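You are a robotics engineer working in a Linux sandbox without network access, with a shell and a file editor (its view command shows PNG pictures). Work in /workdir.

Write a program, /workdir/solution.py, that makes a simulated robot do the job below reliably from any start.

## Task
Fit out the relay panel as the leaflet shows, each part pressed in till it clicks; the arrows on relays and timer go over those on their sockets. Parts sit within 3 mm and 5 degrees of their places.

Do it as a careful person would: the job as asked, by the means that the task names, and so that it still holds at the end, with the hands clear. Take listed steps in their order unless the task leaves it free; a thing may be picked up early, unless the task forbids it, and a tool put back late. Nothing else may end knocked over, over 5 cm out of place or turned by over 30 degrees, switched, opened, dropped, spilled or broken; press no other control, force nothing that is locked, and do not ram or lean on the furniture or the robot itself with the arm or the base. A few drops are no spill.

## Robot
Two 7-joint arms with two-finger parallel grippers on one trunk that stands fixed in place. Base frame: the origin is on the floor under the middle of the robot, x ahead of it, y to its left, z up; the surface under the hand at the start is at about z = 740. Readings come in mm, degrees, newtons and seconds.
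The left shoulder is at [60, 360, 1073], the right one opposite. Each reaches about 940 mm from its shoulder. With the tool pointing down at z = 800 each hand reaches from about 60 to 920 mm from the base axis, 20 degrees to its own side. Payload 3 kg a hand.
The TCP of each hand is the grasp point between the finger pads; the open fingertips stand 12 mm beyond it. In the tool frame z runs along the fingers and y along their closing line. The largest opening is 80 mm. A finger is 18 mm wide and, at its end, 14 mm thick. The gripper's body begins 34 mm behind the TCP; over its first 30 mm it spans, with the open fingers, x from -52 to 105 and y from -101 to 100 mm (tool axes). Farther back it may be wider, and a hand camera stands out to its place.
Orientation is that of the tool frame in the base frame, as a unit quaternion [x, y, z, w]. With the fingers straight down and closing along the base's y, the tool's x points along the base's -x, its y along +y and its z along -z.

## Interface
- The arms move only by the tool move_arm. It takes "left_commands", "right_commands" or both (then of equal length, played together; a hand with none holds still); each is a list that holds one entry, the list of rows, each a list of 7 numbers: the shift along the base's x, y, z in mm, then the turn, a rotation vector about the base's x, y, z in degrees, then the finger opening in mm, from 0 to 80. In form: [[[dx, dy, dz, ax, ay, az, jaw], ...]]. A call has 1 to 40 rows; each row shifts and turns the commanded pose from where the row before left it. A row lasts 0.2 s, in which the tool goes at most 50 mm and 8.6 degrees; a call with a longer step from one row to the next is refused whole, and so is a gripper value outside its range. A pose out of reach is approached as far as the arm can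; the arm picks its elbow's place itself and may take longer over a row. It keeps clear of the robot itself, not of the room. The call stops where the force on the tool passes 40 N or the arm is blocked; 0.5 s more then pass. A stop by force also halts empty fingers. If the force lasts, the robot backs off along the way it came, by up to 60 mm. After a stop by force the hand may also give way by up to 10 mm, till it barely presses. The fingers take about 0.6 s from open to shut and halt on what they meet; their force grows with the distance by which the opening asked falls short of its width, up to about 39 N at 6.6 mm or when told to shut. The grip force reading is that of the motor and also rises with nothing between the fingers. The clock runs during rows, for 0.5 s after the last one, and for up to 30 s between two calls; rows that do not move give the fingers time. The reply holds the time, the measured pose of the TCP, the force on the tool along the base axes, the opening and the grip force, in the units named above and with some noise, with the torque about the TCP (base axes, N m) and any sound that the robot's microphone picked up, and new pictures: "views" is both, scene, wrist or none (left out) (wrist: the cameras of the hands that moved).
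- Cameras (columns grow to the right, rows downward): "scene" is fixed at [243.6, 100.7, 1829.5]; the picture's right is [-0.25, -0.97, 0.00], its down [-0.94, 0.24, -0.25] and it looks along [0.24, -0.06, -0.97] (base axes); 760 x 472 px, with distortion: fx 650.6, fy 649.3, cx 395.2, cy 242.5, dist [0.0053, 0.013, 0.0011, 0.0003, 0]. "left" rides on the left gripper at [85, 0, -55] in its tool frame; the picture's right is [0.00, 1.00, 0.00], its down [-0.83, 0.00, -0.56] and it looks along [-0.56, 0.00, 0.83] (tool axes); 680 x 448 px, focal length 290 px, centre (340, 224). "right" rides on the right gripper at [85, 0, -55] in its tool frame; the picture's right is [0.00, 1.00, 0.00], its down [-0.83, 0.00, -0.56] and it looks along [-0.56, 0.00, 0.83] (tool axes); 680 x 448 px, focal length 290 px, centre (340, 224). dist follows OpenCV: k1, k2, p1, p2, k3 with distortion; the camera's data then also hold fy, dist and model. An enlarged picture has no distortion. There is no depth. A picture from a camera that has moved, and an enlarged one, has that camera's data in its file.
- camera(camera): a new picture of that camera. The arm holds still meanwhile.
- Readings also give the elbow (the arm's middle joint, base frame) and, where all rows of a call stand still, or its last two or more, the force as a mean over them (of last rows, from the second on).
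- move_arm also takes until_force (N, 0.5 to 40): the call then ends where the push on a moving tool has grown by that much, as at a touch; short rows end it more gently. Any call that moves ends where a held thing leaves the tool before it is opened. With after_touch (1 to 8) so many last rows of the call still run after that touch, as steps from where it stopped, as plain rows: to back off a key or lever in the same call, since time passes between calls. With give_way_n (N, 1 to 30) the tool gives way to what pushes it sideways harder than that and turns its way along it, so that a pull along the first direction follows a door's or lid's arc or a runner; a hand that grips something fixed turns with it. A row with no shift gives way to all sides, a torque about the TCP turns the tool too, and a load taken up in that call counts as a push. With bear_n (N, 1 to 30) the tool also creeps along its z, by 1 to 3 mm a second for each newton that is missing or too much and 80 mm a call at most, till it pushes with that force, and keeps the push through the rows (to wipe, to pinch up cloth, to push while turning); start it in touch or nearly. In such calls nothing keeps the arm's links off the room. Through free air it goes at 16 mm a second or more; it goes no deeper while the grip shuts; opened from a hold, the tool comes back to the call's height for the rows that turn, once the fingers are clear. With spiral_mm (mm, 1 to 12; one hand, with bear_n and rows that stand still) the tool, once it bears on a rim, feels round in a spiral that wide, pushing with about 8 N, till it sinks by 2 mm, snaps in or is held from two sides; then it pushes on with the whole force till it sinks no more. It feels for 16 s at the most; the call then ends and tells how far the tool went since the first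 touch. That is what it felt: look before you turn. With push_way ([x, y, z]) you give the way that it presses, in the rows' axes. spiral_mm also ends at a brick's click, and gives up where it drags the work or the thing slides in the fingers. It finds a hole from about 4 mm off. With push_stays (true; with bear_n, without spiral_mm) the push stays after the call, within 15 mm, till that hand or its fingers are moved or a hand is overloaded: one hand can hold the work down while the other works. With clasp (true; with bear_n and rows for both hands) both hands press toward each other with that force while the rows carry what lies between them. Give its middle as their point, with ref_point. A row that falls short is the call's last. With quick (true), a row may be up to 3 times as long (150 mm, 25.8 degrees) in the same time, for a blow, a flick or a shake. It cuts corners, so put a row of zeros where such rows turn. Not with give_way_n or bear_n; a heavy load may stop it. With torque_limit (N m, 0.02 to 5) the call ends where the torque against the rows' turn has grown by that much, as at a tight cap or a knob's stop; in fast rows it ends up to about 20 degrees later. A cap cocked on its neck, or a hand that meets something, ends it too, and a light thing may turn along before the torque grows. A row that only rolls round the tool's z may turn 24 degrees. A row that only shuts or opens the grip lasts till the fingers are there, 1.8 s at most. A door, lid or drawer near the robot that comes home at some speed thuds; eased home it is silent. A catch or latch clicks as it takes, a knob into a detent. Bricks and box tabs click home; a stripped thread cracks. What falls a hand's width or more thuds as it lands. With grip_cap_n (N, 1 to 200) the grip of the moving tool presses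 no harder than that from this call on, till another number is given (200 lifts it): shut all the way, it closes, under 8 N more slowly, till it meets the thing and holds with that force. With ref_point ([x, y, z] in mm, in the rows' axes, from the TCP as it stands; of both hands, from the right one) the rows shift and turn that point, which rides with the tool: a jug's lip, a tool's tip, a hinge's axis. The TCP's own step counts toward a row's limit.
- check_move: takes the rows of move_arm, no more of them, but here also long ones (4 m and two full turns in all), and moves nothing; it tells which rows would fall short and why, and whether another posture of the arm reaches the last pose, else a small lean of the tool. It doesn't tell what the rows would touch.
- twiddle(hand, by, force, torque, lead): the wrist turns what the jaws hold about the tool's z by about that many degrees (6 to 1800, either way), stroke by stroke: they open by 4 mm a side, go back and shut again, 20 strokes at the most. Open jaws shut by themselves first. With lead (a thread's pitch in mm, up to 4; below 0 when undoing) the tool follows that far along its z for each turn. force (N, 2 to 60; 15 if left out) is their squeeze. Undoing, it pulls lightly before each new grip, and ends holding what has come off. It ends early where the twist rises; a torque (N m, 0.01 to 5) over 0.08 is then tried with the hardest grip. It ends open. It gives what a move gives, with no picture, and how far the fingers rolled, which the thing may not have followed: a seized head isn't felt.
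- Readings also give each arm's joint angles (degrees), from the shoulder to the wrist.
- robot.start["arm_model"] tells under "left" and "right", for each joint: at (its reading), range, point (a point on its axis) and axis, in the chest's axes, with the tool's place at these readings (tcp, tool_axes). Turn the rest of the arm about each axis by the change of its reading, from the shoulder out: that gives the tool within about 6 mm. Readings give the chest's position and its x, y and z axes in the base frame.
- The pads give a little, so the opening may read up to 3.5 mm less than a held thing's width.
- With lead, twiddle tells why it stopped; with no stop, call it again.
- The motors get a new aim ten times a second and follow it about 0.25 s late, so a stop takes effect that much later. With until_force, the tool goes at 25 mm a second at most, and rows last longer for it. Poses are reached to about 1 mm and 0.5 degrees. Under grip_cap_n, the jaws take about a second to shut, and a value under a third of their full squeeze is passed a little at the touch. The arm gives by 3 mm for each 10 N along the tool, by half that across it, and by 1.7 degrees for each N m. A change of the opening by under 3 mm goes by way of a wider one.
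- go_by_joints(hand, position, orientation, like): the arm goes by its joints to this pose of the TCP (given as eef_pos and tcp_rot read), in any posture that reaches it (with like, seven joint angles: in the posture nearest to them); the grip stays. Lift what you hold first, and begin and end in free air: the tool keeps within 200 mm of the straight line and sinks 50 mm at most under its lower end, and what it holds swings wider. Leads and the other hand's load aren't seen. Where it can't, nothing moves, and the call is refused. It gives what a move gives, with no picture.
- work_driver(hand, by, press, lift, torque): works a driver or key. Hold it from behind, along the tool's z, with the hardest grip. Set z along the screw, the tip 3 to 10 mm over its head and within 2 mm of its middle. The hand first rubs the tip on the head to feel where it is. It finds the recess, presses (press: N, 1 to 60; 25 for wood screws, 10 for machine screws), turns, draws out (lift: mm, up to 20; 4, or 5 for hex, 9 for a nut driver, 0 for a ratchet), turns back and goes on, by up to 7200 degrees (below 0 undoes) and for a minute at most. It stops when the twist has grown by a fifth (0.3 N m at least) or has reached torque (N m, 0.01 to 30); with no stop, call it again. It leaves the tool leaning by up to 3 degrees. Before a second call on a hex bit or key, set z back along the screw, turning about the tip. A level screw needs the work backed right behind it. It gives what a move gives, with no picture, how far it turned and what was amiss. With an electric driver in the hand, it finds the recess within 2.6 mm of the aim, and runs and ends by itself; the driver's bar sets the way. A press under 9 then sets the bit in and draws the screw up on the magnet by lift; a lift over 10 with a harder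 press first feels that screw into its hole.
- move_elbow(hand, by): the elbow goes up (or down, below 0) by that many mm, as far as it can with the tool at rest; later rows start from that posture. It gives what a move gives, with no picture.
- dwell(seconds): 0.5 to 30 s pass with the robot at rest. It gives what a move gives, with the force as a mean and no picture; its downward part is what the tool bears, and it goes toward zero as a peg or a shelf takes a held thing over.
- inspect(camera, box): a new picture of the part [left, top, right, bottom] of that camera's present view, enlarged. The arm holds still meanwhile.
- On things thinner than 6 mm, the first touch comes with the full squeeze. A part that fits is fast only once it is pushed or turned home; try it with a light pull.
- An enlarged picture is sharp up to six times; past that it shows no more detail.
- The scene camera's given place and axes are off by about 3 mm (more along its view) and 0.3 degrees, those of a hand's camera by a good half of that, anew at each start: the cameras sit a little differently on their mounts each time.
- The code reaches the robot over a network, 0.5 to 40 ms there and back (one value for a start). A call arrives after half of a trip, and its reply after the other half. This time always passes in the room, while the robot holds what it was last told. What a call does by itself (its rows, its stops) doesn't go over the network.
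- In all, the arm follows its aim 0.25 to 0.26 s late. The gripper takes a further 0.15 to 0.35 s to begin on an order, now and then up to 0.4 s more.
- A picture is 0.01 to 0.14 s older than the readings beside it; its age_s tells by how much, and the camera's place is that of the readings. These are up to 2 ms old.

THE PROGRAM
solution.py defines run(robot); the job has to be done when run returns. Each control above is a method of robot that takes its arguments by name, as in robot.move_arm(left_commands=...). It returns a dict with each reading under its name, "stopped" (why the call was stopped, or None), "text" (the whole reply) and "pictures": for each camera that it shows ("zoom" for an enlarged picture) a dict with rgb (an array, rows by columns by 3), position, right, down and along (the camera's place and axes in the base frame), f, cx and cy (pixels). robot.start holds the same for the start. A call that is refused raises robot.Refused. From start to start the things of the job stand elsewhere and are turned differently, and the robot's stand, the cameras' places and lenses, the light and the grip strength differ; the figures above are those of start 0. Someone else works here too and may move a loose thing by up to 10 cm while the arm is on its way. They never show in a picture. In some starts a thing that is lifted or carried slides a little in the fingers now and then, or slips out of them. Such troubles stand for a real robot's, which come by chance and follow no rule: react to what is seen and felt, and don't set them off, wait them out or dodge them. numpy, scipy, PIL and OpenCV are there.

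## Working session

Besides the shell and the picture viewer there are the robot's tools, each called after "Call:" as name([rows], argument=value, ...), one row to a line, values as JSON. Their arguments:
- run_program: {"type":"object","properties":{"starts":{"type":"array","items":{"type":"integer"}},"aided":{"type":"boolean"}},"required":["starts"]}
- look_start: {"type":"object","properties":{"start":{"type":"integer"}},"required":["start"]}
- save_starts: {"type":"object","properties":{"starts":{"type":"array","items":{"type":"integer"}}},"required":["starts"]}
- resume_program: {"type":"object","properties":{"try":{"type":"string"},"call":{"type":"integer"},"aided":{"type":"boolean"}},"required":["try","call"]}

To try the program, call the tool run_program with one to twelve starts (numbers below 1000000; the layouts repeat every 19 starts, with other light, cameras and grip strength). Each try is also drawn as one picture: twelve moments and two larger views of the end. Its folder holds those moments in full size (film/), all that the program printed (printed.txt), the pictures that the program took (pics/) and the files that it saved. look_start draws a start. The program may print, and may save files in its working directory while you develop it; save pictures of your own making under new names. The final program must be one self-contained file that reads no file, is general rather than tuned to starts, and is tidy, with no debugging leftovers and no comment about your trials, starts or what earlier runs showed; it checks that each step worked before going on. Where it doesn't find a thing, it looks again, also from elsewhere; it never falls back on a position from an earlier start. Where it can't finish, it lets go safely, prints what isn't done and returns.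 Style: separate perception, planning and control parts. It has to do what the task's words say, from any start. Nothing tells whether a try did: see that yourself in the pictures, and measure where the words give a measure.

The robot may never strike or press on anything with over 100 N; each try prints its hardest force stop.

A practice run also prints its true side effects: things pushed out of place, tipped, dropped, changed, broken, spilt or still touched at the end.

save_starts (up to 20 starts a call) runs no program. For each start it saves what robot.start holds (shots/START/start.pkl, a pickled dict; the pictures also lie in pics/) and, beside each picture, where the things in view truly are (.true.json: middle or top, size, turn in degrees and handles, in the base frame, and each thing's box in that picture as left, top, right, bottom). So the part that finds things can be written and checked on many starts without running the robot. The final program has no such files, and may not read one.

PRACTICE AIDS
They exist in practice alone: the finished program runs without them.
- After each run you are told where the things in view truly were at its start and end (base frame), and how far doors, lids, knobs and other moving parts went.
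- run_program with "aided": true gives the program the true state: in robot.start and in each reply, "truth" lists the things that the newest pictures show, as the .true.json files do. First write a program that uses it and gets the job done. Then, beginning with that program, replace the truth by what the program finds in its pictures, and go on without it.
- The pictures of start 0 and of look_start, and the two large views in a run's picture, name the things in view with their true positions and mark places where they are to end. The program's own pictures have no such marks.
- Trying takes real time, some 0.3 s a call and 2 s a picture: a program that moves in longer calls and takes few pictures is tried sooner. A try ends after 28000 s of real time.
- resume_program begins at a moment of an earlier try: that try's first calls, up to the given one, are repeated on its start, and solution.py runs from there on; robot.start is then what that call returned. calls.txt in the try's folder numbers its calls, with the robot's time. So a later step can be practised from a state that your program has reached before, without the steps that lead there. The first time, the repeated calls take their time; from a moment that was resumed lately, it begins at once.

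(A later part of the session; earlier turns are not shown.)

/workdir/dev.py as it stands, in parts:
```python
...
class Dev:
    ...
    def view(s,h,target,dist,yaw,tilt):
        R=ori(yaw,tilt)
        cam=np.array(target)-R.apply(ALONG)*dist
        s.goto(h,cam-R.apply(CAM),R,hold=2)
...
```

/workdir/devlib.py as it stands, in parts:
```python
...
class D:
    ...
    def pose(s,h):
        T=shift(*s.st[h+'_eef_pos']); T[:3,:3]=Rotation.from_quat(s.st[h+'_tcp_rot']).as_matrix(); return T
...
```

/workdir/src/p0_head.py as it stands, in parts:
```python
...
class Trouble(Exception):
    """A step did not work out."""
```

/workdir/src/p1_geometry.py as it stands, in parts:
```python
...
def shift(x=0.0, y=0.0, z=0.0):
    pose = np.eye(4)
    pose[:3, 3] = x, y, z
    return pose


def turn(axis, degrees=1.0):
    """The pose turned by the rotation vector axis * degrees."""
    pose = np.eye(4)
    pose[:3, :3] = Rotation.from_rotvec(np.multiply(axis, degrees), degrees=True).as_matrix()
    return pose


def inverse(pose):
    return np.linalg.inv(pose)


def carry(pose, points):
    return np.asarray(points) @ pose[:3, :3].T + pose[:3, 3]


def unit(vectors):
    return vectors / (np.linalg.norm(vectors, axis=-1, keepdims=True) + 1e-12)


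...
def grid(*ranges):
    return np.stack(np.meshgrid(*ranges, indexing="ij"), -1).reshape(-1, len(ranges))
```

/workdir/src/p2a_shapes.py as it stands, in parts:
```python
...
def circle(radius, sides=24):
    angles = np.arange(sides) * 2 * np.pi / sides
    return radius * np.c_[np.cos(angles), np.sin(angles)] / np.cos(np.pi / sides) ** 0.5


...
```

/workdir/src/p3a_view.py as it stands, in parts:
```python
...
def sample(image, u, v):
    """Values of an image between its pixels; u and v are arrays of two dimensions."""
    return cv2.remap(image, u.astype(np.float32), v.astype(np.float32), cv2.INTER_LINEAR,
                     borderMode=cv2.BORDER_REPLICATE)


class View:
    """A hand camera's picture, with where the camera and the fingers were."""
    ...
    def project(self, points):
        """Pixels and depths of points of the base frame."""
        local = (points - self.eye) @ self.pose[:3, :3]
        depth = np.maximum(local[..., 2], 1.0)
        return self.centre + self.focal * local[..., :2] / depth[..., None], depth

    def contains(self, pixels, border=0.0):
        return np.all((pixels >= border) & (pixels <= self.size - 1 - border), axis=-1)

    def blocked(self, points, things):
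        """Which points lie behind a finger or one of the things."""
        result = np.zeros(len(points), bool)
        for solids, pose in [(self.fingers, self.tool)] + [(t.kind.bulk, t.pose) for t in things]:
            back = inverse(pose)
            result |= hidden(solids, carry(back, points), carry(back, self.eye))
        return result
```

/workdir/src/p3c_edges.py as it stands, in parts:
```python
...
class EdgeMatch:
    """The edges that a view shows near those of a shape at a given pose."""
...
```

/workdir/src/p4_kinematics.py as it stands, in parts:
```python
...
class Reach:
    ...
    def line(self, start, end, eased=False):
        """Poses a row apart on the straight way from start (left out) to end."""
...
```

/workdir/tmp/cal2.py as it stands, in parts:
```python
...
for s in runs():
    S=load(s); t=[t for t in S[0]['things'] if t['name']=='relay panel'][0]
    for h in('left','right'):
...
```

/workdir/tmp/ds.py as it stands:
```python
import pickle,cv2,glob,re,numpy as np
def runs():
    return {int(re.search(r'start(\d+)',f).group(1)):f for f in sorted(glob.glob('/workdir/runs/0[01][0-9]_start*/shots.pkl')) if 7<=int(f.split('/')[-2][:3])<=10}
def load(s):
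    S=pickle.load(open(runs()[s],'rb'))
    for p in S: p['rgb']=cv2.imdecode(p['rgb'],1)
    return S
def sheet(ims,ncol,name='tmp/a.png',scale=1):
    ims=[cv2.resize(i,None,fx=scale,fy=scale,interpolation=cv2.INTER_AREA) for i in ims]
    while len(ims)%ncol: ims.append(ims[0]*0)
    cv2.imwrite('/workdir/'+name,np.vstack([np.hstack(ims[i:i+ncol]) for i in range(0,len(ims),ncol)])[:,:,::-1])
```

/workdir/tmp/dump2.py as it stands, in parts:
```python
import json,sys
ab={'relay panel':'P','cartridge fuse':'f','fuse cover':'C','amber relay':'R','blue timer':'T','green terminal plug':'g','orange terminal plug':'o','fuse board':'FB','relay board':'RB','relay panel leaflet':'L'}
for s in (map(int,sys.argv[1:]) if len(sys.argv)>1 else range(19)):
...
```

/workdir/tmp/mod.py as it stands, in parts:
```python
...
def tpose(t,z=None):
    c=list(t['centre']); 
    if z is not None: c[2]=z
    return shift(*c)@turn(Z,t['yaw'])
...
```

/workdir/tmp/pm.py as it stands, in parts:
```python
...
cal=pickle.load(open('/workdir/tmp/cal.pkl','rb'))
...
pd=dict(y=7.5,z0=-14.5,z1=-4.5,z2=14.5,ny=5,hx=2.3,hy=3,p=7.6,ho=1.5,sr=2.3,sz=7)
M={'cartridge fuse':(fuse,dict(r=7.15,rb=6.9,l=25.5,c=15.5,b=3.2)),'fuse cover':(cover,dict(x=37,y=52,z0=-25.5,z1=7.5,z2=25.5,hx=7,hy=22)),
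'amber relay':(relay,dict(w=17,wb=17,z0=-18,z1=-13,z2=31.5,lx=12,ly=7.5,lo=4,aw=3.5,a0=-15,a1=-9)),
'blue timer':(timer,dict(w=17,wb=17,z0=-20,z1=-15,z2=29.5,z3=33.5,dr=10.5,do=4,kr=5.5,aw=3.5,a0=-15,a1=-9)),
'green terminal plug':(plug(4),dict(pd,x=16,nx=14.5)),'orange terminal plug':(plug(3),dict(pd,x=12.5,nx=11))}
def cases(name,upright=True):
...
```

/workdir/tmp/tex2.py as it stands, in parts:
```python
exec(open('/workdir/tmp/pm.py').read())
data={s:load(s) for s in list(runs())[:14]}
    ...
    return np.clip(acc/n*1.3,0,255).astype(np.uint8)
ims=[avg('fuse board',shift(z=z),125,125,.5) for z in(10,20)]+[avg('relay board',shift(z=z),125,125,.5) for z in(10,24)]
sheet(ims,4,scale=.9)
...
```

View /workdir/tmp/a.png

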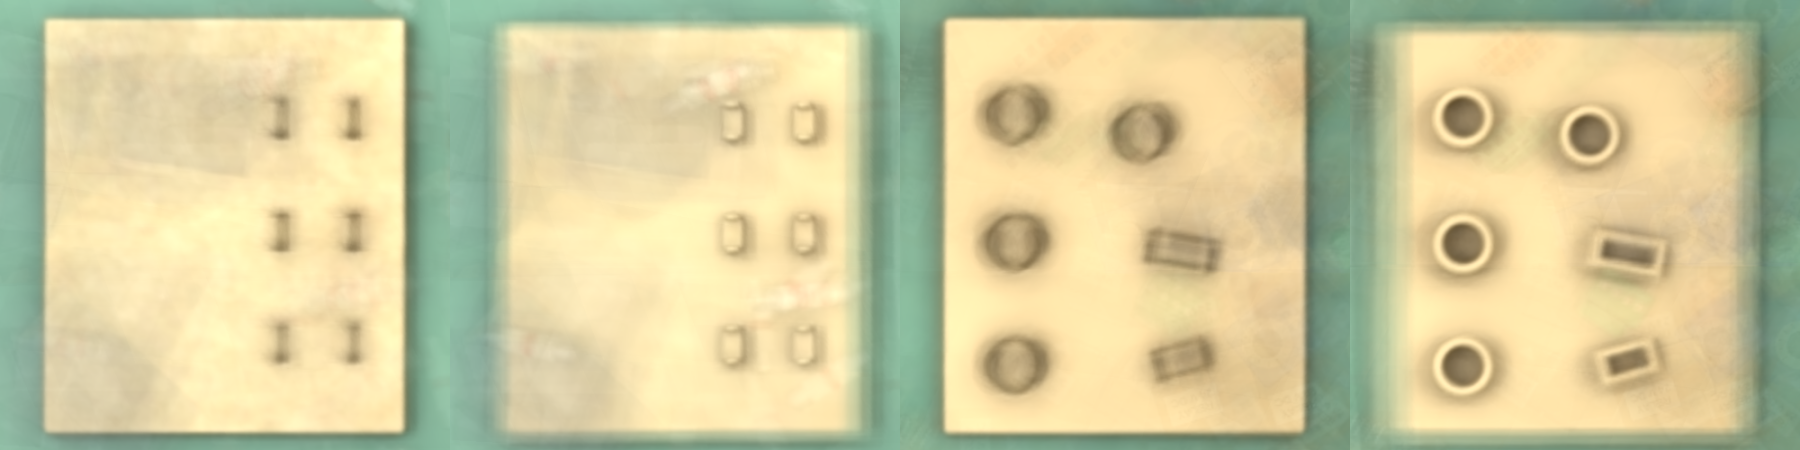

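View /workdir/tmp/b.png

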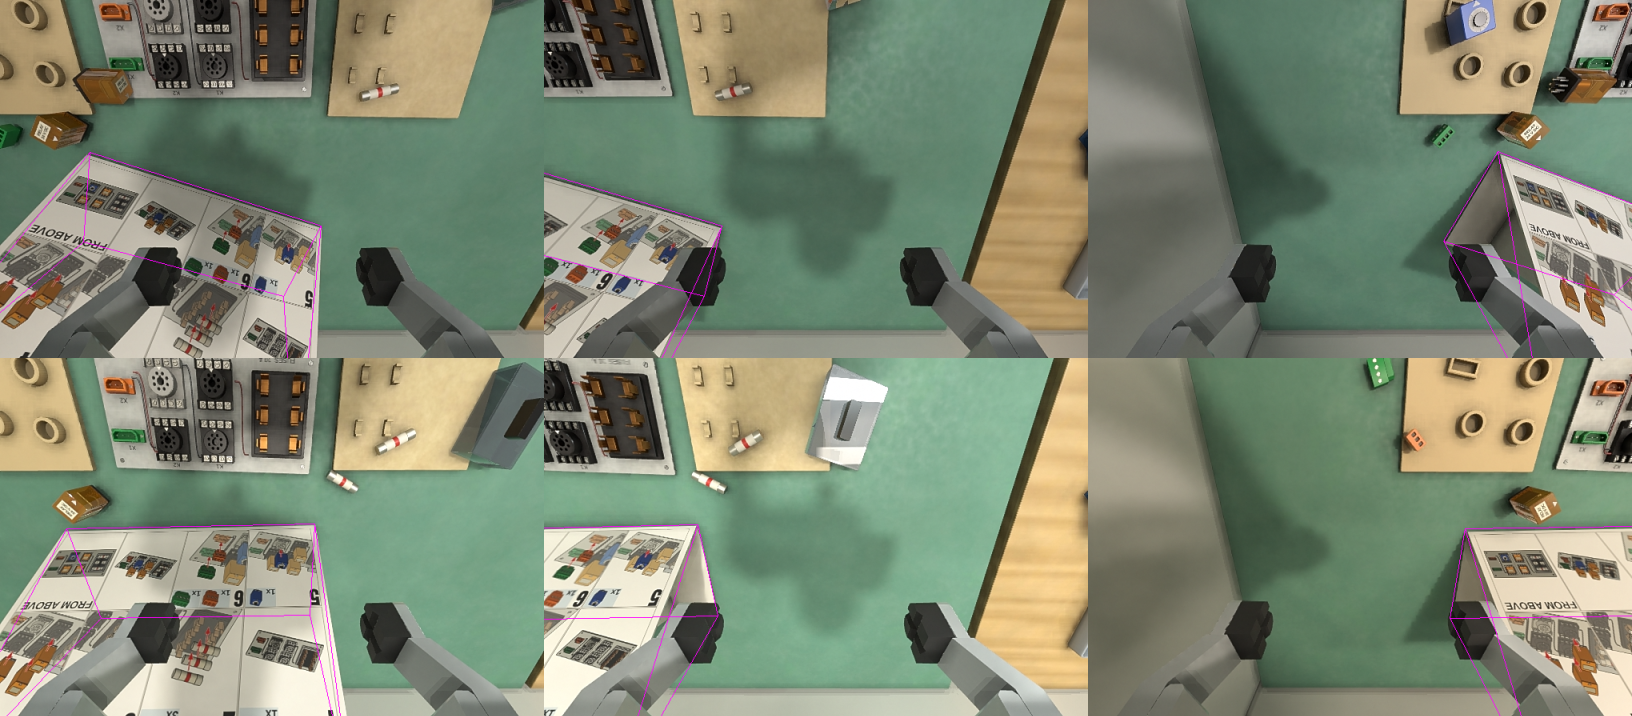

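```bash
cd /workdir; cat > tmp/col.py <<'E'
exec(open('/workdir/tmp/pm.py').read())
rng=np.random.default_rng(0)
def table_colour(views):
    px=np.concatenate([v.rgb[::6,::6].reshape(-1,3) for v in views]); s=np.log(px+4)
    g=(s[:,1]-s[:,0]>.12)&(s[:,1]-s[:,2]>0.02)&(px[:,1]>40)
    return np.median(s[g]-s[g,1:2],0)+np.median(s[g,1])
def boxpts(hx,hy,z0,z1,n=60):
    p=rng.uniform(-1,1,(n,3)); k=rng.integers(0,3,n); sg=rng.choice([-1,1],n); p*=.85; p[np.arange(n),k]=sg; N=np.eye(3)[k]*sg[:,None]
    return p*[hx,hy,(z1-z0)/2]+[0,0,(z0+z1)/2],N
def top(P): P=np.array(P,float); return P,np.tile(Z,(len(P),1))
def sel(PN,f): m=f(*PN); return PN[0][m],PN[1][m]
side=lambda P,N:N[:,2]==0
spec={'amber relay':[('amber',sel(boxpts(17,17,-12,31.5),lambda P,N:(N[:,2]==0)|((N[:,2]>0)&(P[:,1]<-5)&(abs(P[:,0])>6)))),('label',top([[11,4,31.5],[-11,4,31.5],[0,-12.5,31.5]]))],
'blue timer':[('blue',sel(boxpts(17,17,-14,29.5),lambda P,N:(N[:,2]==0)|((N[:,2]>0)&(P[:,1]<-9)&(abs(P[:,0])>6)))),('dark',top([[0,3,33.5]]))],
'green terminal plug':[('green',sel(boxpts(16,7.5,-5,14.5),lambda P,N:(N[:,0]!=0)|(N[:,1]>0)|((N[:,2]>0)&(P[:,1]<-3))))],
'orange terminal plug':[('orange',sel(boxpts(12.3,7.5,-5,14.5),lambda P,N:(N[:,0]!=0)|(N[:,1]>0)|((N[:,2]>0)&(P[:,1]<-3))))],
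'cartridge fuse':[('red',top([[0,0,7],[0,2,6.7],[0,-2,6.7]])),('white',top([[9,0,7],[-9,0,7]])),('metal',top([[20,0,7],[-20,0,7]]))],
'fuse cover':[('smoke',sel(boxpts(37,52,-25,8.7),lambda P,N:(N[:,2]>0)&((abs(P[:,0])>22)|(abs(P[:,1])>38)))),('smokeside',sel(boxpts(37,52,-25,8.7),side)),('dark',top([[0,10,25.5],[0,-10,25.5]]))],
'relay panel':[('plate',top([[x,y,-11] for x in(-120,-50,22,90,130) for y in(-69,69)]+[[116,0,-11]])),('dark',top([[-96,y,1] for y in(-16,16)]+[[-10,-34,10],[54,34,10]]))],
'fuse board':[('wood',top([[x,y,0] for x in(0,52,90) for y in(-100,-35,25,100)]))],
'relay panel leaflet':[('paper',(np.array([[x,-96.5+193*t,-132+265*t] for x in np.linspace(-200,200,9) for t in(.05,.2,.4)]),np.tile([0,-.8,.6],(27,1))))]}
out={}
for s in runs():
    S=load(s)
    for h in('left','right'):
        ref=table_colour([View(p,80) for p in S if p['tag']=='survey' and p['hand']==h]); 
        if h=='left': print(s,np.round(ref-ref[1],2)[[0,2]],round(np.exp(ref[1])),end=';')
        for p in S:
            if p['hand']!=h: continue
            v=View(p,80,cal[s,h][0]); F=np.log(v.rgb+4)-ref
            def add(c,P):
                px,_=v.project(P); ok=v.contains(px,3)&~v.blocked(P,[])
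                if ok.any(): out.setdefault(c,[]).append(sample(F.astype(np.float32),px[ok,:1],px[ok,1:])[:,0])
            if p['tag']=='survey': add('table',np.c_[rng.uniform(660,700,12),rng.choice([-1,1],12)*rng.uniform(470,540,12),np.full(12,740)])
            for t in (S[0]['things'] if p['tag']!='close' else [p['thing']]):
                if p['tag']=='calib' and t['name']!='relay panel': continue
                if t['tilt'] and not(t['name']=='cartridge fuse' and t['tilt']>20): continue
                T=tpose(t)
                for c,(P,N) in spec.get(t['name'],[]):
                    P=carry(T,P); m=np.sum(unit(v.eye-P)*(N@T[:3,:3].T),1)>.45
                    if m.any(): add(c,P[m])
out={k:np.concatenate(v) for k,v in out.items()}; pickle.dump(out,open('tmp/col.pkl','wb'))
ims=[]
print()
for k,F in out.items():
    a,b,l=F[:,0]-F[:,1],F[:,2]-F[:,1],F.max(1); print(k,len(F),*[np.round(np.percentile(x,[3,20,50,80,97]),2) for x in(a,b,l)])
    im=np.full((400,400,3),255,np.uint8)
    for g in np.arange(-2,3): cv2.line(im,(int(150+g*90),0),(int(150+g*90),400),(220,)*3); cv2.line(im,(0,int(150-g*90)),(400,int(150-g*90)),(220,)*3)
    for x,y,f in list(zip(a,b,F))[::max(1,len(F)//2000)]: cv2.circle(im,(int(150+x*90),int(150-y*90)),1,tuple(map(float,np.clip(np.exp(f)*[70,105,85],0,230))),-1)
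    cv2.putText(im,k,(5,390),0,.7,(0,0,0),1); ims.append(im)
sheet(ims,5,scale=.85)
E
time python3 tmp/col.py
```

```text
0 [-0.3  -0.18] 134;14 [-0.32 -0.19] 148;3 [-0.32 -0.15] 159;20 [-0.34 -0.13] 140;21 [-0.27 -0.21] 164;23 [-0.28 -0.15] 128;24 [-0.3  -0.19] 162;25 [-0.33 -0.12] 148;26 [-0.36 -0.12] 168;27 [-0.34 -0.12] 178;9 [-0.32 -0.17] 137;10 [-0.27 -0.18] 160;11 [-0.27 -0.16] 150;12 [-0.28 -0.17] 185;13 [-0.36 -0.13] 167;15 [-0.3  -0.16] 171;16 [-0.35 -0.11] 133;17 [-0.31 -0.15] 151;18 [-0.31 -0.22] 146;
table 888 [-0.03 -0.02 -0.    0.01  0.38] [-0.1  -0.01 -0.    0.01  0.02] [-0.53 -0.07  0.02  0.09  0.41]
plate 2947 [0.29 0.3  0.31 0.32 0.33] [0.09 0.11 0.12 0.13 0.14] [0.02 0.3  0.54 0.68 0.8 ]
dark 1450 [0.2  0.31 0.33 0.36 0.53] [-0.08  0.1   0.13  0.16  0.27] [-3.23 -2.92 -0.86 -0.42  0.03]
red 1295 [0.63 0.95 1.17 1.37 1.47] [-0.01  0.03  0.06  0.1   0.13] [0.22 0.42 0.6  0.74 0.89]
white 861 [0.27 0.31 0.33 0.34 0.36] [0.05 0.06 0.09 0.12 0.17] [0.38 0.57 0.75 0.86 0.97]
metal 858 [0.27 0.3  0.32 0.33 0.35] [0.04 0.06 0.09 0.13 0.18] [0.1  0.34 0.6  0.78 0.95]
orange 513 [0.67 0.8  0.87 0.94 0.99] [-0.99 -0.85 -0.7  -0.58 -0.39] [-0.28 -0.1   0.13  0.34  0.52]
wood 1188 [0.28 0.39 0.41 0.42 0.43] [-0.16 -0.13 -0.11 -0.1   0.1 ] [0.05 0.55 0.68 0.79 0.87]
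paper 2240 [0.12 0.31 0.32 0.33 0.78] [-0.28  0.08  0.1   0.11  0.58] [-0.38  0.19  0.6   0.73  0.86]
amber 2172 [0.37 0.49 0.59 0.69 0.8 ] [-1.44 -0.82 -0.44 -0.29 -0.09] [-0.5  -0.22 -0.04  0.2   0.52]
label 947 [0.28 0.33 0.35 0.45 0.68] [-0.59 -0.08  0.03  0.09  0.13] [0.17 0.4  0.66 0.86 0.96]
blue 1163 [-0.38 -0.25 -0.11  0.03  0.21] [0.37 0.6  0.69 0.76 0.8 ] [-0.47 -0.3  -0.01  0.35  0.61]
green 860 [-1.   -0.81 -0.64 -0.38 -0.11] [-0.6  -0.55 -0.5  -0.42 -0.22] [-0.86 -0.72 -0.51 -0.1   0.25]
smoke 387 [0.19 0.23 0.27 0.29 0.31] [0.11 0.13 0.15 0.17 0.19] [-0.19 -0.07  0.01  0.11  0.55]
smokeside 254 [0.18 0.27 0.32 0.35 0.4 ] [-0.1  -0.03  0.02  0.05  0.11] [-0.52 -0.3  -0.18 -0.07  0.32]
real	0m30.365s
user	0m29.334s
sys	0m1.103s
```

View /workdir/tmp/a.png

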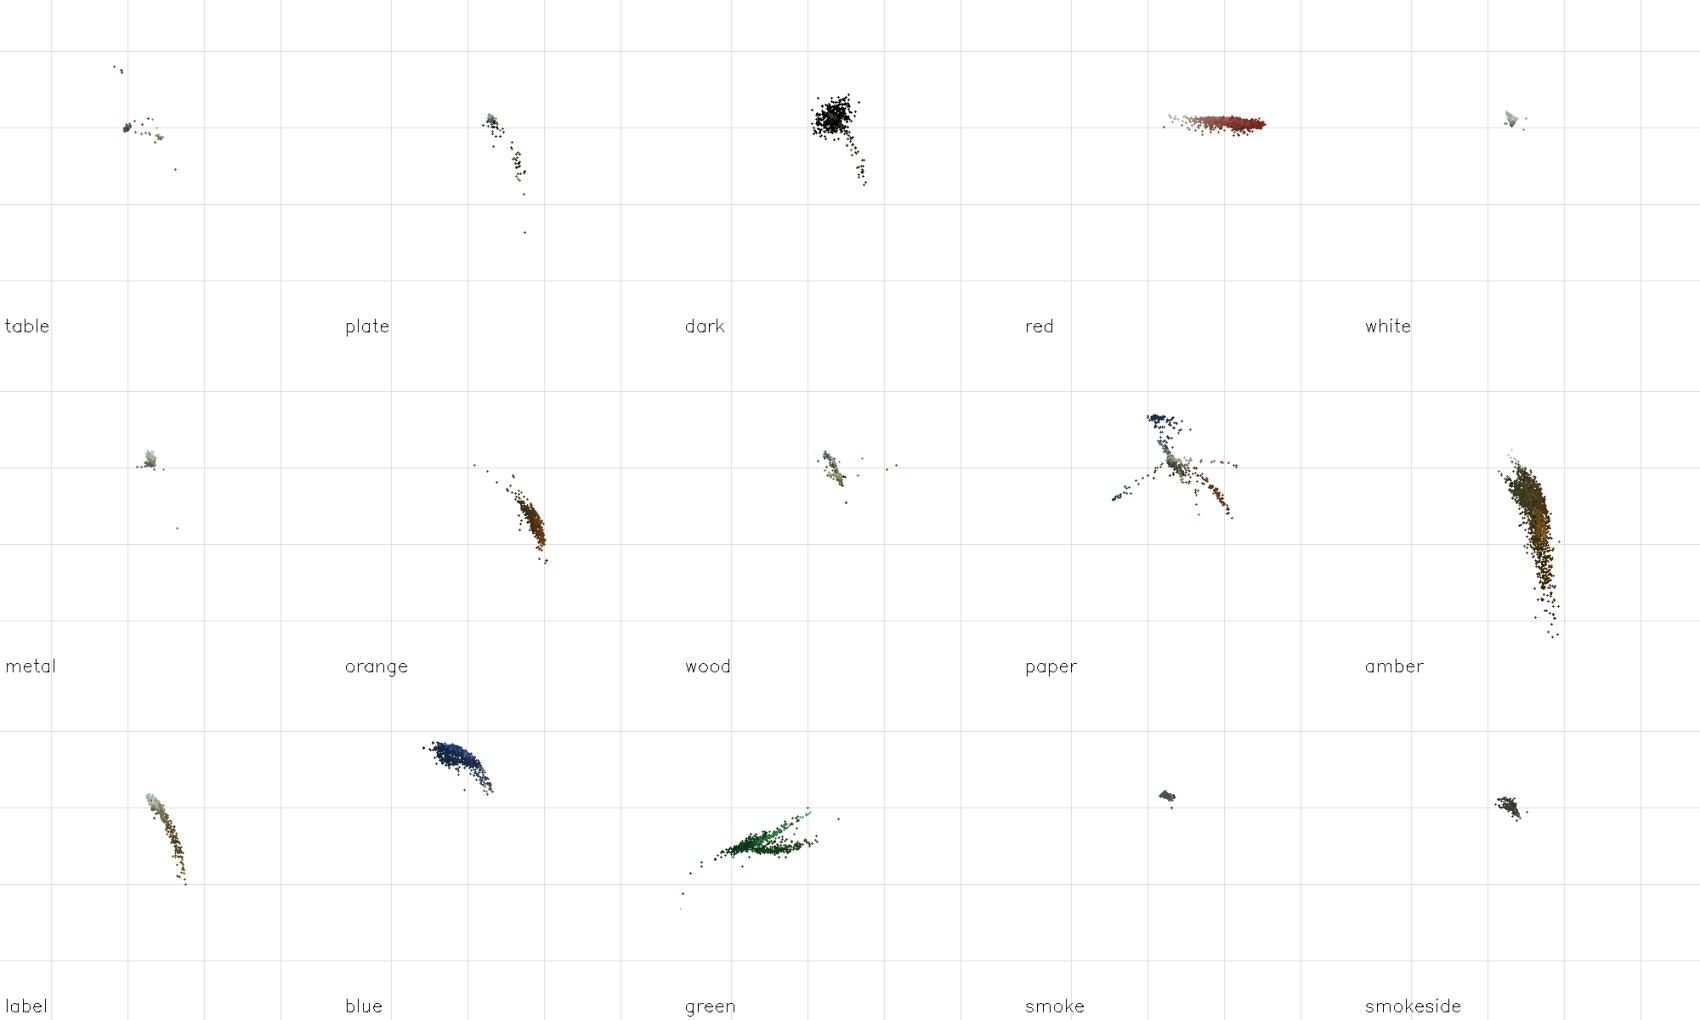

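```bash
cd /workdir; cat > src/p2a_shapes.py <<'E'
# ======================================================================================
# Models: solids, their edges and their colours
# ======================================================================================

LABELS = UNKNOWN, MAT, WOOD, DARK, GREY, WHITE, RED, ORANGE, AMBER, BLUE, GREEN = range(11)


def paint(scores, other=-0.4):
    """How much each colour label speaks for or against a surface."""
    scores = {UNKNOWN: 0.0, MAT: -1.0, WOOD: -1.0, **scores}
    return np.array([scores.get(label, other) for label in LABELS], np.float32)


def rectangle(half_x, half_y, radius=0.0):
    """Outline, anticlockwise, with rounded corners."""
    arc = np.radians([0, 30, 60, 90] if radius else [45])
    signs = [(1, 1), (-1, 1), (-1, -1), (1, -1)]
    return np.array([[sx * (half_x - radius) + radius * np.cos(a + k * np.pi / 2),
                      sy * (half_y - radius) + radius * np.sin(a + k * np.pi / 2)]
                     for k, (sx, sy) in enumerate(signs) for a in arc])


def circle(radius, sides=24):
    angles = np.arange(sides) * 2 * np.pi / sides
    return radius * np.c_[np.cos(angles), np.sin(angles)] / np.cos(np.pi / sides) ** 0.5


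def keyed(half_x, half_y, chamfer):
    """Outline of a plug's nose or header: a rectangle with its two front corners cut off."""
    side = [[half_x - chamfer, -half_y], [half_x, chamfer - half_y], [half_x, half_y]]
    return np.r_[side, np.multiply(side[::-1], [-1, 1])]


class Prism:
    """A convex outline drawn out along the z of its frame; of no height, it is a printed mark."""

    def __init__(self, outline, heights, frame=np.eye(4), colour=None):
        self.outline, self.heights, self.frame, self.colour = outline, heights, frame, colour
        count = len(outline)
        following = np.roll(np.arange(count), -1)
        bottom, top = (carry(frame, np.c_[outline, np.full(count, z)]) for z in heights)
        up = np.tile(frame[:3, 2], (count, 1))
        sides = unit(np.cross(top[following] - top, up))
        self.solid = heights[1] > heights[0]
        self.corners = np.r_[bottom, top]
        self.normals = np.r_[sides, up[:1], -up[:1]]
        self.offsets = np.sum(self.normals * np.r_[top, top[:1], bottom[:1]], axis=1)
        # An edge is its start, its end, and the normals of the faces to its left and right.
        self.edges = np.stack([top, top[following], up, sides if self.solid else up], 1)
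        if self.solid:
            self.edges = np.r_[self.edges,
                               np.stack([bottom, bottom[following], sides, -up], 1),
                               np.stack([bottom, top, np.roll(sides, 1, 0), sides], 1)]

    def holds(self, points, margin=0.0):
        return np.all(points @ self.normals.T < self.offsets + margin, axis=-1)

    def patches(self, spacing):
        """Points spread over the surface, each with its normal scaled by the area it stands for."""
        def spread(low, high, least=1):
            count = max(least, round((high - low) / spacing))
            return low + (np.arange(count) + 0.5) * (high - low) / count

        low, high = self.heights
        cap = grid(*map(spread, self.outline.min(axis=0), self.outline.max(axis=0)))
        cap = cap[self.holds(carry(self.frame, np.c_[cap, np.full(len(cap), high)]), 0.01)]
        area = cv2.contourArea(self.outline.astype(np.float32)) / len(cap) * self.frame[:3, 2]
        points, normals = [np.c_[cap, np.full(len(cap), high)]], [np.tile(area, (len(cap), 1))]
        if self.solid:
            ring = np.r_[self.outline, self.outline[:1]]
            way = np.r_[0, np.cumsum(np.linalg.norm(np.diff(ring, axis=0), axis=1))]
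            along, z = grid(spread(0, way[-1], 8), spread(low, high)).T
            points += [np.c_[cap, np.full(len(cap), low)],
                       np.c_[np.interp(along, way, ring[:, 0]), np.interp(along, way, ring[:, 1]), z]]
            normals += [-normals[0],
                        self.normals[np.searchsorted(way, along) - 1] * way[-1] * (high - low) / len(z)]
        return carry(self.frame, np.concatenate(points)), np.concatenate(normals)


def block(x, y, z, colour=None):
    """A box from its ranges along the three axes."""
    return Prism(rectangle(np.ptp(x) / 2, np.ptp(y) / 2), z, shift(np.mean(x), np.mean(y)), colour)


def centred(half_x, half_y, z, x=0.0, y=0.0, colour=None):
    return Prism(rectangle(half_x, half_y), z, shift(x, y), colour)


def mark(outline, frame, colour=None):
    return Prism(outline, (0.0, 0.0), frame, colour)


class Coat:
    """The coloured patches of the outside of some prisms."""

    def __init__(self, prisms, spacing):
        points, normals, colours = [], [], []
        for prism in prisms:
            if prism.colour is not None:
                spots, areas = prism.patches(spacing)
                covers = [p for p in prisms if p is not prism and p.colour is not None
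                          and (prism.solid and (p.solid or p.heights == (0.0, 0.0)))]
                bare = ~np.any([p.holds(spots + 0.05 * unit(areas), 0.0 if p.solid else 0.1)
                                for p in covers] + [np.zeros(len(spots))], axis=0)
                points.append(spots[bare])
                normals.append(areas[bare])
                colours.append(np.tile(prism.colour, (bare.sum(), 1)))
        self.points, self.normals, self.colours = (
            np.concatenate(values).astype(np.float32) for values in (points, normals, colours))


class Shape:
    """The edges of some prisms, sampled for fitting to pictures."""

    def __init__(self, prisms, spacing):
        self.solids = [prism for prism in prisms if prism.solid]
        edges = np.concatenate([prism.edges for prism in prisms])
        spans = edges[:, 1] - edges[:, 0]
        lengths = np.linalg.norm(spans, axis=1)
        counts = np.maximum(1, np.round(lengths / spacing)).astype(int)
        self.edge = np.repeat(np.arange(len(edges)), counts)
        fraction = np.concatenate([(np.arange(n) + 0.5) / n for n in counts])
        self.points = edges[self.edge, 0] + fraction[:, None] * spans[self.edge]
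        self.tangents = unit(spans)[self.edge]
        self.weights = (lengths / counts / spacing)[self.edge]
        self.left, self.right = edges[self.edge, 2], edges[self.edge, 3]
        fold = np.sum(self.left * self.right, axis=1)
        self.sharp = (fold < 0.75) | (fold > 0.9999)

    def seen_from(self, eye):
        """Which samples show as edges to an eye at this point of the shape's frame."""
        rays = unit(eye - self.points)
        left, right = np.sum(rays * self.left, axis=1), np.sum(rays * self.right, axis=1)
        outline = (left > 0) != (right > 0)
        shown = outline | (self.sharp & (np.minimum(left, right) > 0.15))
        shown[shown] = ~hidden(self.solids, self.points[shown], eye)
        return shown


def passage(solids, origins, directions):
    """Where rays enter and leave each convex solid, as multiples of their directions."""
    normals = np.concatenate([solid.normals for solid in solids])
    offsets = np.concatenate([solid.offsets for solid in solids])
    firsts = np.cumsum([0] + [len(solid.offsets) for solid in solids[:-1]])
    slope = directions @ normals.T
    slope = np.where(np.abs(slope) < 1e-9, 1e-9, slope)
    crossing = (offsets - origins @ normals.T) / slope
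    enter = np.maximum.reduceat(np.where(slope < 0, crossing, -np.inf), firsts, axis=-1)
    leave = np.minimum.reduceat(np.where(slope > 0, crossing, np.inf), firsts, axis=-1)
    return enter, leave


def hidden(solids, points, eye):
    """Which points have a solid between them and the eye."""
    if not solids or not len(points):
        return np.zeros(len(points), bool)
    enter, leave = passage(solids, points, unit(eye - points))
    depth = np.minimum(leave, np.linalg.norm(eye - points, axis=1)[:, None]) - np.maximum(enter, 0)
    return (depth > 0.8).any(axis=1)
E
cat > src/p2b_things.py <<'E'
# ======================================================================================
# Models: the things of the job and the gripper
# ======================================================================================

TABLE = 740.0

PALE = paint({WHITE: 1, GREY: 0.6, DARK: -0.7})
BLACK = paint({DARK: 1, GREY: 0.2})
METAL = paint({WHITE: 0.7, GREY: 0.7, DARK: 0, WOOD: -0.4, MAT: -0.6})
SMOKE = paint({GREY: 1, WHITE: 0.5, DARK: 0.3, WOOD: -0.6})
PRINT = paint({WHITE: 1, GREY: 0.8, WOOD: -0.3}, other=0.3)
TIMBER = paint({WOOD: 1, AMBER: 0.1}, other=0.0)
BRASS = paint({AMBER: 1, ORANGE: 1, WOOD: 0.3, RED: 0.1})
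RED_BAND = paint({RED: 4, ORANGE: 0, MAT: -2, WOOD: -2}, other=-1.5)
AMBER_CASE = paint({AMBER: 1, ORANGE: 0.4, WOOD: -0.5, DARK: -0.2, GREY: -0.2})
BLUE_CASE = paint({BLUE: 1})
GREEN_CASE = paint({GREEN: 1})
ORANGE_CASE = paint({ORANGE: 1, AMBER: 0.1, RED: 0.1})

ALONG_X, FACING_FRONT = turn(Y, 90), turn(X, 90)
UPRIGHT = np.eye(4)
HALF_TURNS = [UPRIGHT, turn(Z, 180)]
QUARTER_TURNS = [turn(Z, 90 * k) for k in range(4)]
ANY_FACE_DOWN = [UPRIGHT] + [turn(X, 90) @ quarter for quarter in QUARTER_TURNS] + [turn(X, 180)]


@dataclass
class Hold:
    """A way for the fingers to take a part."""

    across: np.ndarray  # the line along which they close
    width: float
    spots: list  # where the pads may bear, the best first
    setbacks: tuple  # how far behind such a spot the TCP may be, the best first


@dataclass(eq=False)
class Kind:
    """What is known of a sort of thing. Arrows and screws face the -y of its frame."""

    name: str
    prisms: list  # as it looks
    key: np.ndarray  # the colour to look for
    grain: float  # spacing of its coloured patches
    bulk: list = None  # the room that it takes
    rests: list = field(default_factory=lambda: [UPRIGHT])
    lookalikes: list = field(default_factory=lambda: [UPRIGHT])  # turns that keep its outline
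    symmetries: list = field(default_factory=lambda: [UPRIGHT])  # turns that change nothing
    holds: list = ()
    entry: float = 0.0  # the way from its first touch to its seat
    flat: bool = False  # other things may lie on it

    def __post_init__(self):
        self.bulk = self.bulk or [prism for prism in self.prisms if prism.solid]
        self.corners = np.concatenate([solid.corners for solid in self.bulk])
        self.radius = np.linalg.norm(self.corners, axis=1).max()
        self.coat = Coat(self.prisms, self.grain)
        self.shape = Shape(self.prisms, np.clip(self.grain / 4, 1.5, 6.0))
        self.liked = (self.coat.colours > 0).any(axis=0)

    def height_at_rest(self, pose):
        """How far its origin lies above its lowest point."""
        return -np.min(self.corners @ pose[2, :3])


@dataclass(eq=False)
class Thing:
    kind: Kind
    pose: np.ndarray

    @property
    def position(self):
        return self.pose[:3, 3]


def arrow(z):
    return mark(np.array([[0, -16.3], [4.1, -11], [-4.1, -11]]), shift(z=z), PALE)


def make_fuse():
    pieces = [(7.05, (-25.4, -14.6), METAL), (6.85, (-14.6, -3.1), PALE), (6.85, (-3.1, 3.1), RED_BAND),
              (6.85, (3.1, 14.6), PALE), (7.05, (14.6, 25.4), METAL)]
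    along = [(x, 0, 0) for x in (0, 4, -4, 10, -10, 15, -15, 20, -20)]
    return Kind("fuse", [Prism(circle(r), x, ALONG_X, colour) for r, x, colour in pieces], RED_BAND, 4.0,
                bulk=[Prism(circle(7.1, 12), (-25.5, 25.5), ALONG_X)], symmetries=HALF_TURNS,
                holds=[Hold(Y, 14.0, along, (6.5, 8.5, 10.0)), Hold(X, 51.0, [(0, 0, 0)], (6.5, 10.0))],
                entry=9.0)


def make_cover():
    prisms = [centred(36.9, 51.9, (-25.4, 8.7), colour=SMOKE),
              Prism(rectangle(6.8, 21.9, 2), (8.7, 25.5), colour=3 * BLACK)]
    return Kind("fuse cover", prisms, SMOKE, 12.0, lookalikes=QUARTER_TURNS[:2], symmetries=HALF_TURNS,
                holds=[Hold(X, 13.6, [(0, y, 17) for y in (0, 8, -8)], (5.0, 7.0, 9.0))], entry=27.0)


def make_plug_in(name, colour, foot, top, extras):
    """A relay or the timer: a square case on a black base with eight pins."""
    base = foot + 13.4
    case = [Prism(rectangle(16.9, 16.9, 2), (base + 5.2, top), colour=colour),
            Prism(rectangle(16.8, 16.8, 2), (base, base + 5.2), colour=BLACK)]
    bulk = [centred(17, 17, (base, top)), Prism(circle(10, 8), (foot, base))]
    spots = [(0, 0, top - depth) for depth in (14, 20, 28)]
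    return Kind(name, case + [arrow(top)] + extras, colour, 7.0, bulk + [e for e in extras if e.solid],
                ANY_FACE_DOWN, QUARTER_TURNS + [shift(z=base + top) @ turn(X, 180)],
                holds=[Hold(axis, 34.0, spots, (4.0, 10.0)) for axis in (X, Y)], entry=13.5)


def make_plug(name, colour, poles):
    half = 3.8 * poles + 0.85
    places = 7.6 * (np.arange(poles) - (poles - 1) / 2)
    prisms = [centred(half, 7.45, (-5.4, 14.5), colour=colour),
              Prism(keyed(half - 1.8, 4.5, 3.5), (-14.3, -5.4), colour=colour)]
    hole = paint({DARK: 1, GREY: 1, WHITE: 0.3, MAT: 0, WOOD: 0}, other=0.0)
    prisms += [mark(rectangle(2.5, 3, 1), shift(x, 1.5, 14.5), hole) for x in places]
    prisms += [mark(circle(2.4, 12), shift(x, -7.45, 5) @ FACING_FRONT, hole) for x in places]
    turns = [turn(Y, 90 * k) @ half_turn for k in range(4) for half_turn in HALF_TURNS]
    return Kind(name, prisms, colour, 4.5, rests=ANY_FACE_DOWN, lookalikes=turns, entry=9.5,
                holds=[Hold(Y, 15.0, [(0, 0, 6)], (7.0, 9.0, 11.0)),
                       Hold(X, 2 * half, [(0, 0, 6), (0, 0, 2)], (7.0, 9.0, 11.0))])


FUSE, COVER = make_fuse(), make_cover()
RELAY = make_plug_in("relay", AMBER_CASE, -31.4, 31.5,
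                     [mark(rectangle(12.2, 7.1), shift(0, 3.9, 31.5), PALE)])
TIMER = make_plug_in("timer", BLUE_CASE, -33.7, 29.5,
                     [mark(circle(11.5), shift(0, 3, 29.5), PALE),
                      Prism(circle(6.5), (29.5, 33.6), shift(0, 3), BLACK)])
GREEN_PLUG = make_plug("green plug", GREEN_CASE, 4)
ORANGE_PLUG = make_plug("orange plug", ORANGE_CASE, 3)


@dataclass(eq=False)
class Slot:
    """Where a part belongs, in the panel's frame."""

    name: str
    kind: Kind
    seat: np.ndarray


LEAFLET_STEPS = [
    [Slot(f"{row} fuse", FUSE, shift(-96, y, 33)) for row, y in [("middle", 0), ("back", 33), ("front", -33)]],
    [Slot("fuse cover", COVER, shift(-96, 0, 39.3))],
    [Slot(f"relay {name}", RELAY, shift(x, y, 47))
     for name, x, y in [("K1", -10, 34), ("K2", 54, 34), ("K3", -10, -34)]],
    [Slot("timer", TIMER, shift(54, -34, 49.3))],
    [Slot("green plug X1", GREEN_PLUG, shift(116, 30, 28.3)),
     Slot("orange plug X2", ORANGE_PLUG, shift(116, -30, 28.3))]]
SLOTS = [slot for step in LEAFLET_STEPS for slot in step]


def make_panel():
    solids = [Prism(rectangle(145, 75, 3), (0, 8), colour=PALE),
              centred(37.7, 52.7, (8, 14), -96, 0, BLACK), centred(33.5, 48.4, (14, 19.7), -96, 0, BLACK)]
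    details, room = [], []
    for y, side in itertools.product((-33, 0, 33), (-1, 1)):
        details += [centred(4.6, 1.1, (19.7, 37.8), -96 + 20 * side, y + cheek) for cheek in (-9.1, 9.1)]
        details.append(centred(1.1, 4.7, (19.7, 36), -96 + 27.6 * side, y))
        room.append(centred(6.8, 10.2, (19.7, 38), -96 + 22 * side, y, BRASS))
    for x, y in itertools.product((-10, 54), (-34, 34)):
        colour = PALE if x > 0 > y else BLACK
        solids += [centred(22.8, 28, (8, 15.3), x, y, colour), Prism(circle(16), (15.3, 29), shift(x, y), colour)]
        details += [mark(circle(1.8, 8), shift(x, y, 29) @ turn(Z, 22.5 + 45 * k) @ shift(8.8)) for k in range(8)]
        details += [mark(rectangle(4, 4.2), shift(x + dx, y + dy, 17.3))
                    for dx in (-16.5, -5.5, 5.5, 16.5) for dy in (-22.6, 22.6)]
        room += [centred(22.8, 5.5, (15.3, 21), x, y + dy, METAL) for dy in (-22.6, 22.6)]
    for y, half, colour in [(30, 16.9, 3 * GREEN_CASE), (-30, 13.1, 3 * ORANGE_CASE)]:
        solids += [centred(half + 5.7, 8.3, (8, 13), 116, y, colour),
                   Prism(keyed(half, 7.2, 4.4), (13, 23), shift(116, y), colour)]
        details.append(mark(keyed(half - 1.7, 5.5, 3.6), shift(116, y, 23)))
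    wires = paint({RED: 1, ORANGE: 1, AMBER: 1, DARK: 1})
    room += [centred(8, 56, (8, 12.5), x, 0, wires) for x in (-46, 22, 88)]
    return Kind("panel", solids + details, METAL, 12.0, solids + room, lookalikes=HALF_TURNS, flat=True)


def make_board(name, holders):
    return Kind(name, [centred(100, 115, (0, 10), colour=TIMBER)] + holders, TIMBER, 14.0,
                lookalikes=QUARTER_TURNS, flat=True)


PANEL = make_panel()
BOARDS = [
    make_board("fuse board", [centred(5, 11, (10, 21), x, y) for x in (32, 72) for y in (57, -5, -67)]),
    make_board("relay board",
               [Prism(circle(16.5), (10, 24), shift(x, y)) for x, y in [(-62, 60), (-62, -10), (-62, -78), (8, 50)]]
               + [Prism(rectangle(half, 11), (10, 24), shift(30, y) @ turn(Z, yaw))
                  for half, y, yaw in [(21, -15.5, -8), (17, -75.5, 14)]])]
LEAFLET = Kind("leaflet", [Prism(np.array([[-96.5, 0], [96.5, 0], [96.5, 265]]), (-210, 210),
                                 turn(Z, 90) @ turn(X, 90), PRINT)], PRINT, 22.0, lookalikes=HALF_TURNS)


def finger_blocks(opening, closed=None):
    """Pad, shank and root of both fingers in the tool's frame, and the room they close through."""
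    outer, inner = opening / 2, (opening if closed is None else closed) / 2
    return [block((-half, half), sorted([side * (inner + near), side * (outer + far)]), z)
            for side in (1, -1)
            for half, near, far, z in [(9, 0, 14.5, (-8, 12)), (10, 7, 20, (-15, -8)),
                                       (11, 10, 26, (-36, -15))]]


GRIPPER_BODY = [
    centred(19, 101, (-60, -35)), centred(28, 60, (-105, -35)), centred(26, 101, (-105, -60)),
    block((-52.5, -27), (-16, 16), (-84, -47.5)),
    Prism(np.array([[28, -100], [88, -86], [108, -72], [91, -51.5], [28, -80]]), (-15, 15), turn(X, 90)),
    Prism(circle(85, 12), (-140, -112)), Prism(circle(55, 12), (-270, -140))]
E
cat > src/p3a_view.py <<'E'
# ======================================================================================
# Perception: pictures
# ======================================================================================

HAND_CAMERA = np.array([[0.0, -0.8267, -0.5626, 85.0],
                        [1.0, 0.0, 0.0, 0.0],
                        [0.0, -0.5626, 0.8267, -55.0],
                        [0.0, 0.0, 0.0, 1.0]])

# Each hue as a stretch in the plane of log(red / green) and log(blue / green), less the mat's.
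HUES = {MAT: [(0, 0), (0.08, 0.02)], GREY: [(0.24, 0.14), (0.33, 0.06)],
        WOOD: [(0.39, -0.08), (0.42, -0.13)], RED: [(0.75, 0.06), (1.6, 0.05)],
        ORANGE: [(0.74, -0.4), (1.05, -0.95)], AMBER: [(0.5, -0.32), (0.75, -1.6)],
        BLUE: [(0.1, 0.42), (-0.4, 0.75)], GREEN: [(-0.2, -0.3), (-1.1, -0.6)]}
HUE_STEP, HUE_CELLS = 0.02, 200


def hue_chart():
    """The nearest hue for each cell of that plane."""
    steps = (np.arange(HUE_CELLS) - HUE_CELLS // 2 + 0.5) * HUE_STEP
    cells, distances = grid(steps, steps), []
    for start, end in np.array(list(HUES.values())):
        along = np.clip((cells - start) @ (end - start) / np.sum((end - start) ** 2), 0, 1)
        distances.append(np.linalg.norm(cells - start - along[:, None] * (end - start), axis=1))
    return np.array(list(HUES), np.uint8)[np.argmin(distances, axis=0)].reshape(HUE_CELLS, HUE_CELLS)


HUE_CHART = hue_chart()


def mat_tone(pictures):
    """The colour of the table's green mat in one camera's pictures, as logarithms."""
    tones = np.log(np.concatenate([p["rgb"][::5, ::5].reshape(-1, 3) for p in pictures]) + 4.0)
    red, green, blue = tones.T
    greenish = tones[(green - red > 0.14) & (green - blue > 0.0) & (green > 3.7)]
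    if len(greenish) < 0.02 * len(tones):
        raise Trouble("the table is not in view")
    return np.median(greenish - greenish[:, 1:2], axis=0) + np.median(greenish[:, 1])


def colour_labels(rgb, tone):
    red, green, blue = cv2.split(np.log(cv2.GaussianBlur(rgb, (0, 0), 0.7) + 4) - tone.astype(np.float32))
    rows, columns = (np.clip((channel - green) / HUE_STEP + HUE_CELLS // 2, 0, HUE_CELLS - 1).astype(int)
                     for channel in (red, blue))
    labels = HUE_CHART[rows, columns]
    light = np.maximum(green, np.maximum(red - 0.3, blue - 0.12))
    labels[(labels == GREY) & (light > 0.0)] = WHITE
    labels[(labels == GREY) & (light < -0.8) | (light < -1.7)] = DARK
    return labels


def sample(image, u, v):
    """Values of an image between its pixels; u and v are arrays of two dimensions."""
    return cv2.remap(image, u.astype(np.float32), v.astype(np.float32), cv2.INTER_LINEAR,
                     borderMode=cv2.BORDER_REPLICATE)


def screened(points, eye, things):
    """Which points lie behind one of the things."""
    result = np.zeros(len(points), bool)
    for thing in things:
        back = inverse(thing.pose)
        result |= hidden(thing.kind.bulk, carry(back, points), carry(back, eye))
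    return result


class View:
    """A hand camera's picture, with where the camera and the fingers were."""

    def __init__(self, picture, opening, tone, mount=np.eye(4)):
        rgb = np.asarray(picture["rgb"], np.float32)
        self.size = np.array(rgb.shape[1::-1])
        self.focal = float(picture["f"])
        self.centre = np.array([picture["cx"], picture["cy"]]) - 0.5
        axes = np.array([picture["right"], picture["down"], picture["along"]]).T
        self.nominal = shift(*picture["position"])
        self.nominal[:3, :3] = Rotation.from_matrix(axes).as_matrix()
        self.pose = self.nominal @ mount
        self.tool = self.nominal @ inverse(HAND_CAMERA)
        self.fingers = finger_blocks(opening)
        self.shades = np.log(cv2.GaussianBlur(rgb, (0, 0), 1.0) + 25)
        self.labels = colour_labels(rgb, tone)
        for solid in self.fingers:
            self.labels[self.silhouette(solid, self.tool, 2.0)] = UNKNOWN
        self.labels[[0, -1]] = self.labels[:, [0, -1]] = UNKNOWN

    @property
    def eye(self):
        return self.pose[:3, 3]

    def project(self, points):
        """Pixels and depths of points of the base frame."""
        local = (points - self.eye) @ self.pose[:3, :3]
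        depth = np.maximum(local[..., 2], 1.0)
        return self.centre + self.focal * local[..., :2] / depth[..., None], depth

    def on_table(self, pixels):
        """Where the rays through pixels meet the table's plane."""
        rays = np.c_[(pixels - self.centre) / self.focal, np.ones(len(pixels))] @ self.pose[:3, :3].T
        return self.eye + rays * ((TABLE - self.eye[2]) / np.minimum(rays[:, 2], -1e-3))[:, None]

    def contains(self, pixels, border=0.0):
        return np.all((pixels >= border) & (pixels <= self.size - 1 - border), axis=-1)

    def look_up(self, image, pixels):
        columns, rows = (np.clip(pixels[..., k] + 0.5, 0, self.size[k] - 1).astype(np.int32) for k in (0, 1))
        return image[rows, columns]

    def silhouette(self, solid, pose, margin):
        """The rows and columns of the pixels that a solid covers, with a margin in mm."""
        pixels, depth = self.project(carry(pose, solid.corners))
        rim = margin * self.focal / max(np.median(depth), 60.0)
        low, high = (np.clip(edge, 0, self.size).astype(int)
                     for edge in (pixels.min(axis=0) - rim, pixels.max(axis=0) + rim + 1))
        canvas = np.zeros((high - low)[::-1], np.uint8)
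        if canvas.size:
            hull = cv2.convexHull(np.clip(np.rint(pixels - low), -3e4, 3e4).astype(np.int32))
            cv2.fillConvexPoly(canvas, hull, 1)
            cv2.polylines(canvas, [hull], True, 1, max(1, round(2 * rim)))
        rows, columns = np.nonzero(canvas)
        return rows + low[1], columns + low[0]

    def blocked(self, points, things):
        """Which points lie behind a finger or one of the things."""
        back = inverse(self.tool)
        return hidden(self.fingers, carry(back, points), carry(back, self.eye)) | screened(points, self.eye, things)
E
cat > tmp/lab.py <<'E'
import sys,time; sys.path.insert(0,'/workdir/tmp')
from ds import *
import glob
for f in sorted(glob.glob('/workdir/src/p[0-5]*.py')): exec(compile(open(f).read(),f,'exec'))
cal=pickle.load(open('/workdir/tmp/cal.pkl','rb'))
COL=np.array([[255,0,255],[90,150,120],[230,200,140],[0,0,0],[120,120,130],[255,255,255],[255,0,0],[255,120,0],[150,100,0],[0,0,255],[0,255,0]],np.uint8)
KN={'relay panel':PANEL,'cartridge fuse':FUSE,'fuse cover':COVER,'amber relay':RELAY,'blue timer':TIMER,'green terminal plug':GREEN_PLUG,'orange terminal plug':ORANGE_PLUG,'fuse board':BOARDS[0],'relay board':BOARDS[1],'relay panel leaflet':LEAFLET}
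def getviews(s,mounted=True):
    S=load(s); tone={h:mat_tone([p for p in S if p['tag']=='survey' and p['hand']==h]) for h in('left','right')}
    for p in S:
        p['view']=View(p,80,tone[p['hand']],cal[s,p['hand']][0] if mounted else np.eye(4)); p['view'].rgb=p['rgb']
    return S
def tpose(t,z=None):
    c=list(t['centre'])
    if z is not None: c[2]=z
    return shift(*c)@turn(Z,t['yaw'])
def draw(view,things,im=None,col=(255,0,255)):
    im=view.rgb.astype(np.uint8).copy() if im is None else im
    for th in things:
        m=EdgeMatch(view,th.kind.shape,th.pose,1)
        for p,a,s in zip(m.pixels,m.across,m.scale):
            t=np.array([a[1],-a[0]])*s*.4
            cv2.line(im,tuple(((p-t)*16).astype(int)),tuple(((p+t)*16).astype(int)),col,1,cv2.LINE_AA,4)
    return im
E
cat > tmp/t1.py <<'E'
exec(open('/workdir/tmp/lab.py').read())
for k in KN.values(): print(k.name,len(k.coat.points),len(k.shape.points),round(k.radius))
ims=[]
for s,i in((0,1),(26,4),(12,0),(18,6),(21,1),(11,5)):
    S=getviews(s); v=S[i]['view']; ims+=[v.rgb,COL[v.labels]]
sheet(ims,4,scale=.7)
E
time python3 tmp/t1.py
```

```text
panel 864 4067 162
fuse 178 1056 27
fuse cover 205 468 69
relay 183 825 40
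timer 196 925 38
green plug 162 442 23
orange plug 132 368 20
fuse board 509 792 153
relay board 509 1248 153
leaflet 792 514 352
real	0m12.772s
user	0m11.270s
sys	0m1.458s
```

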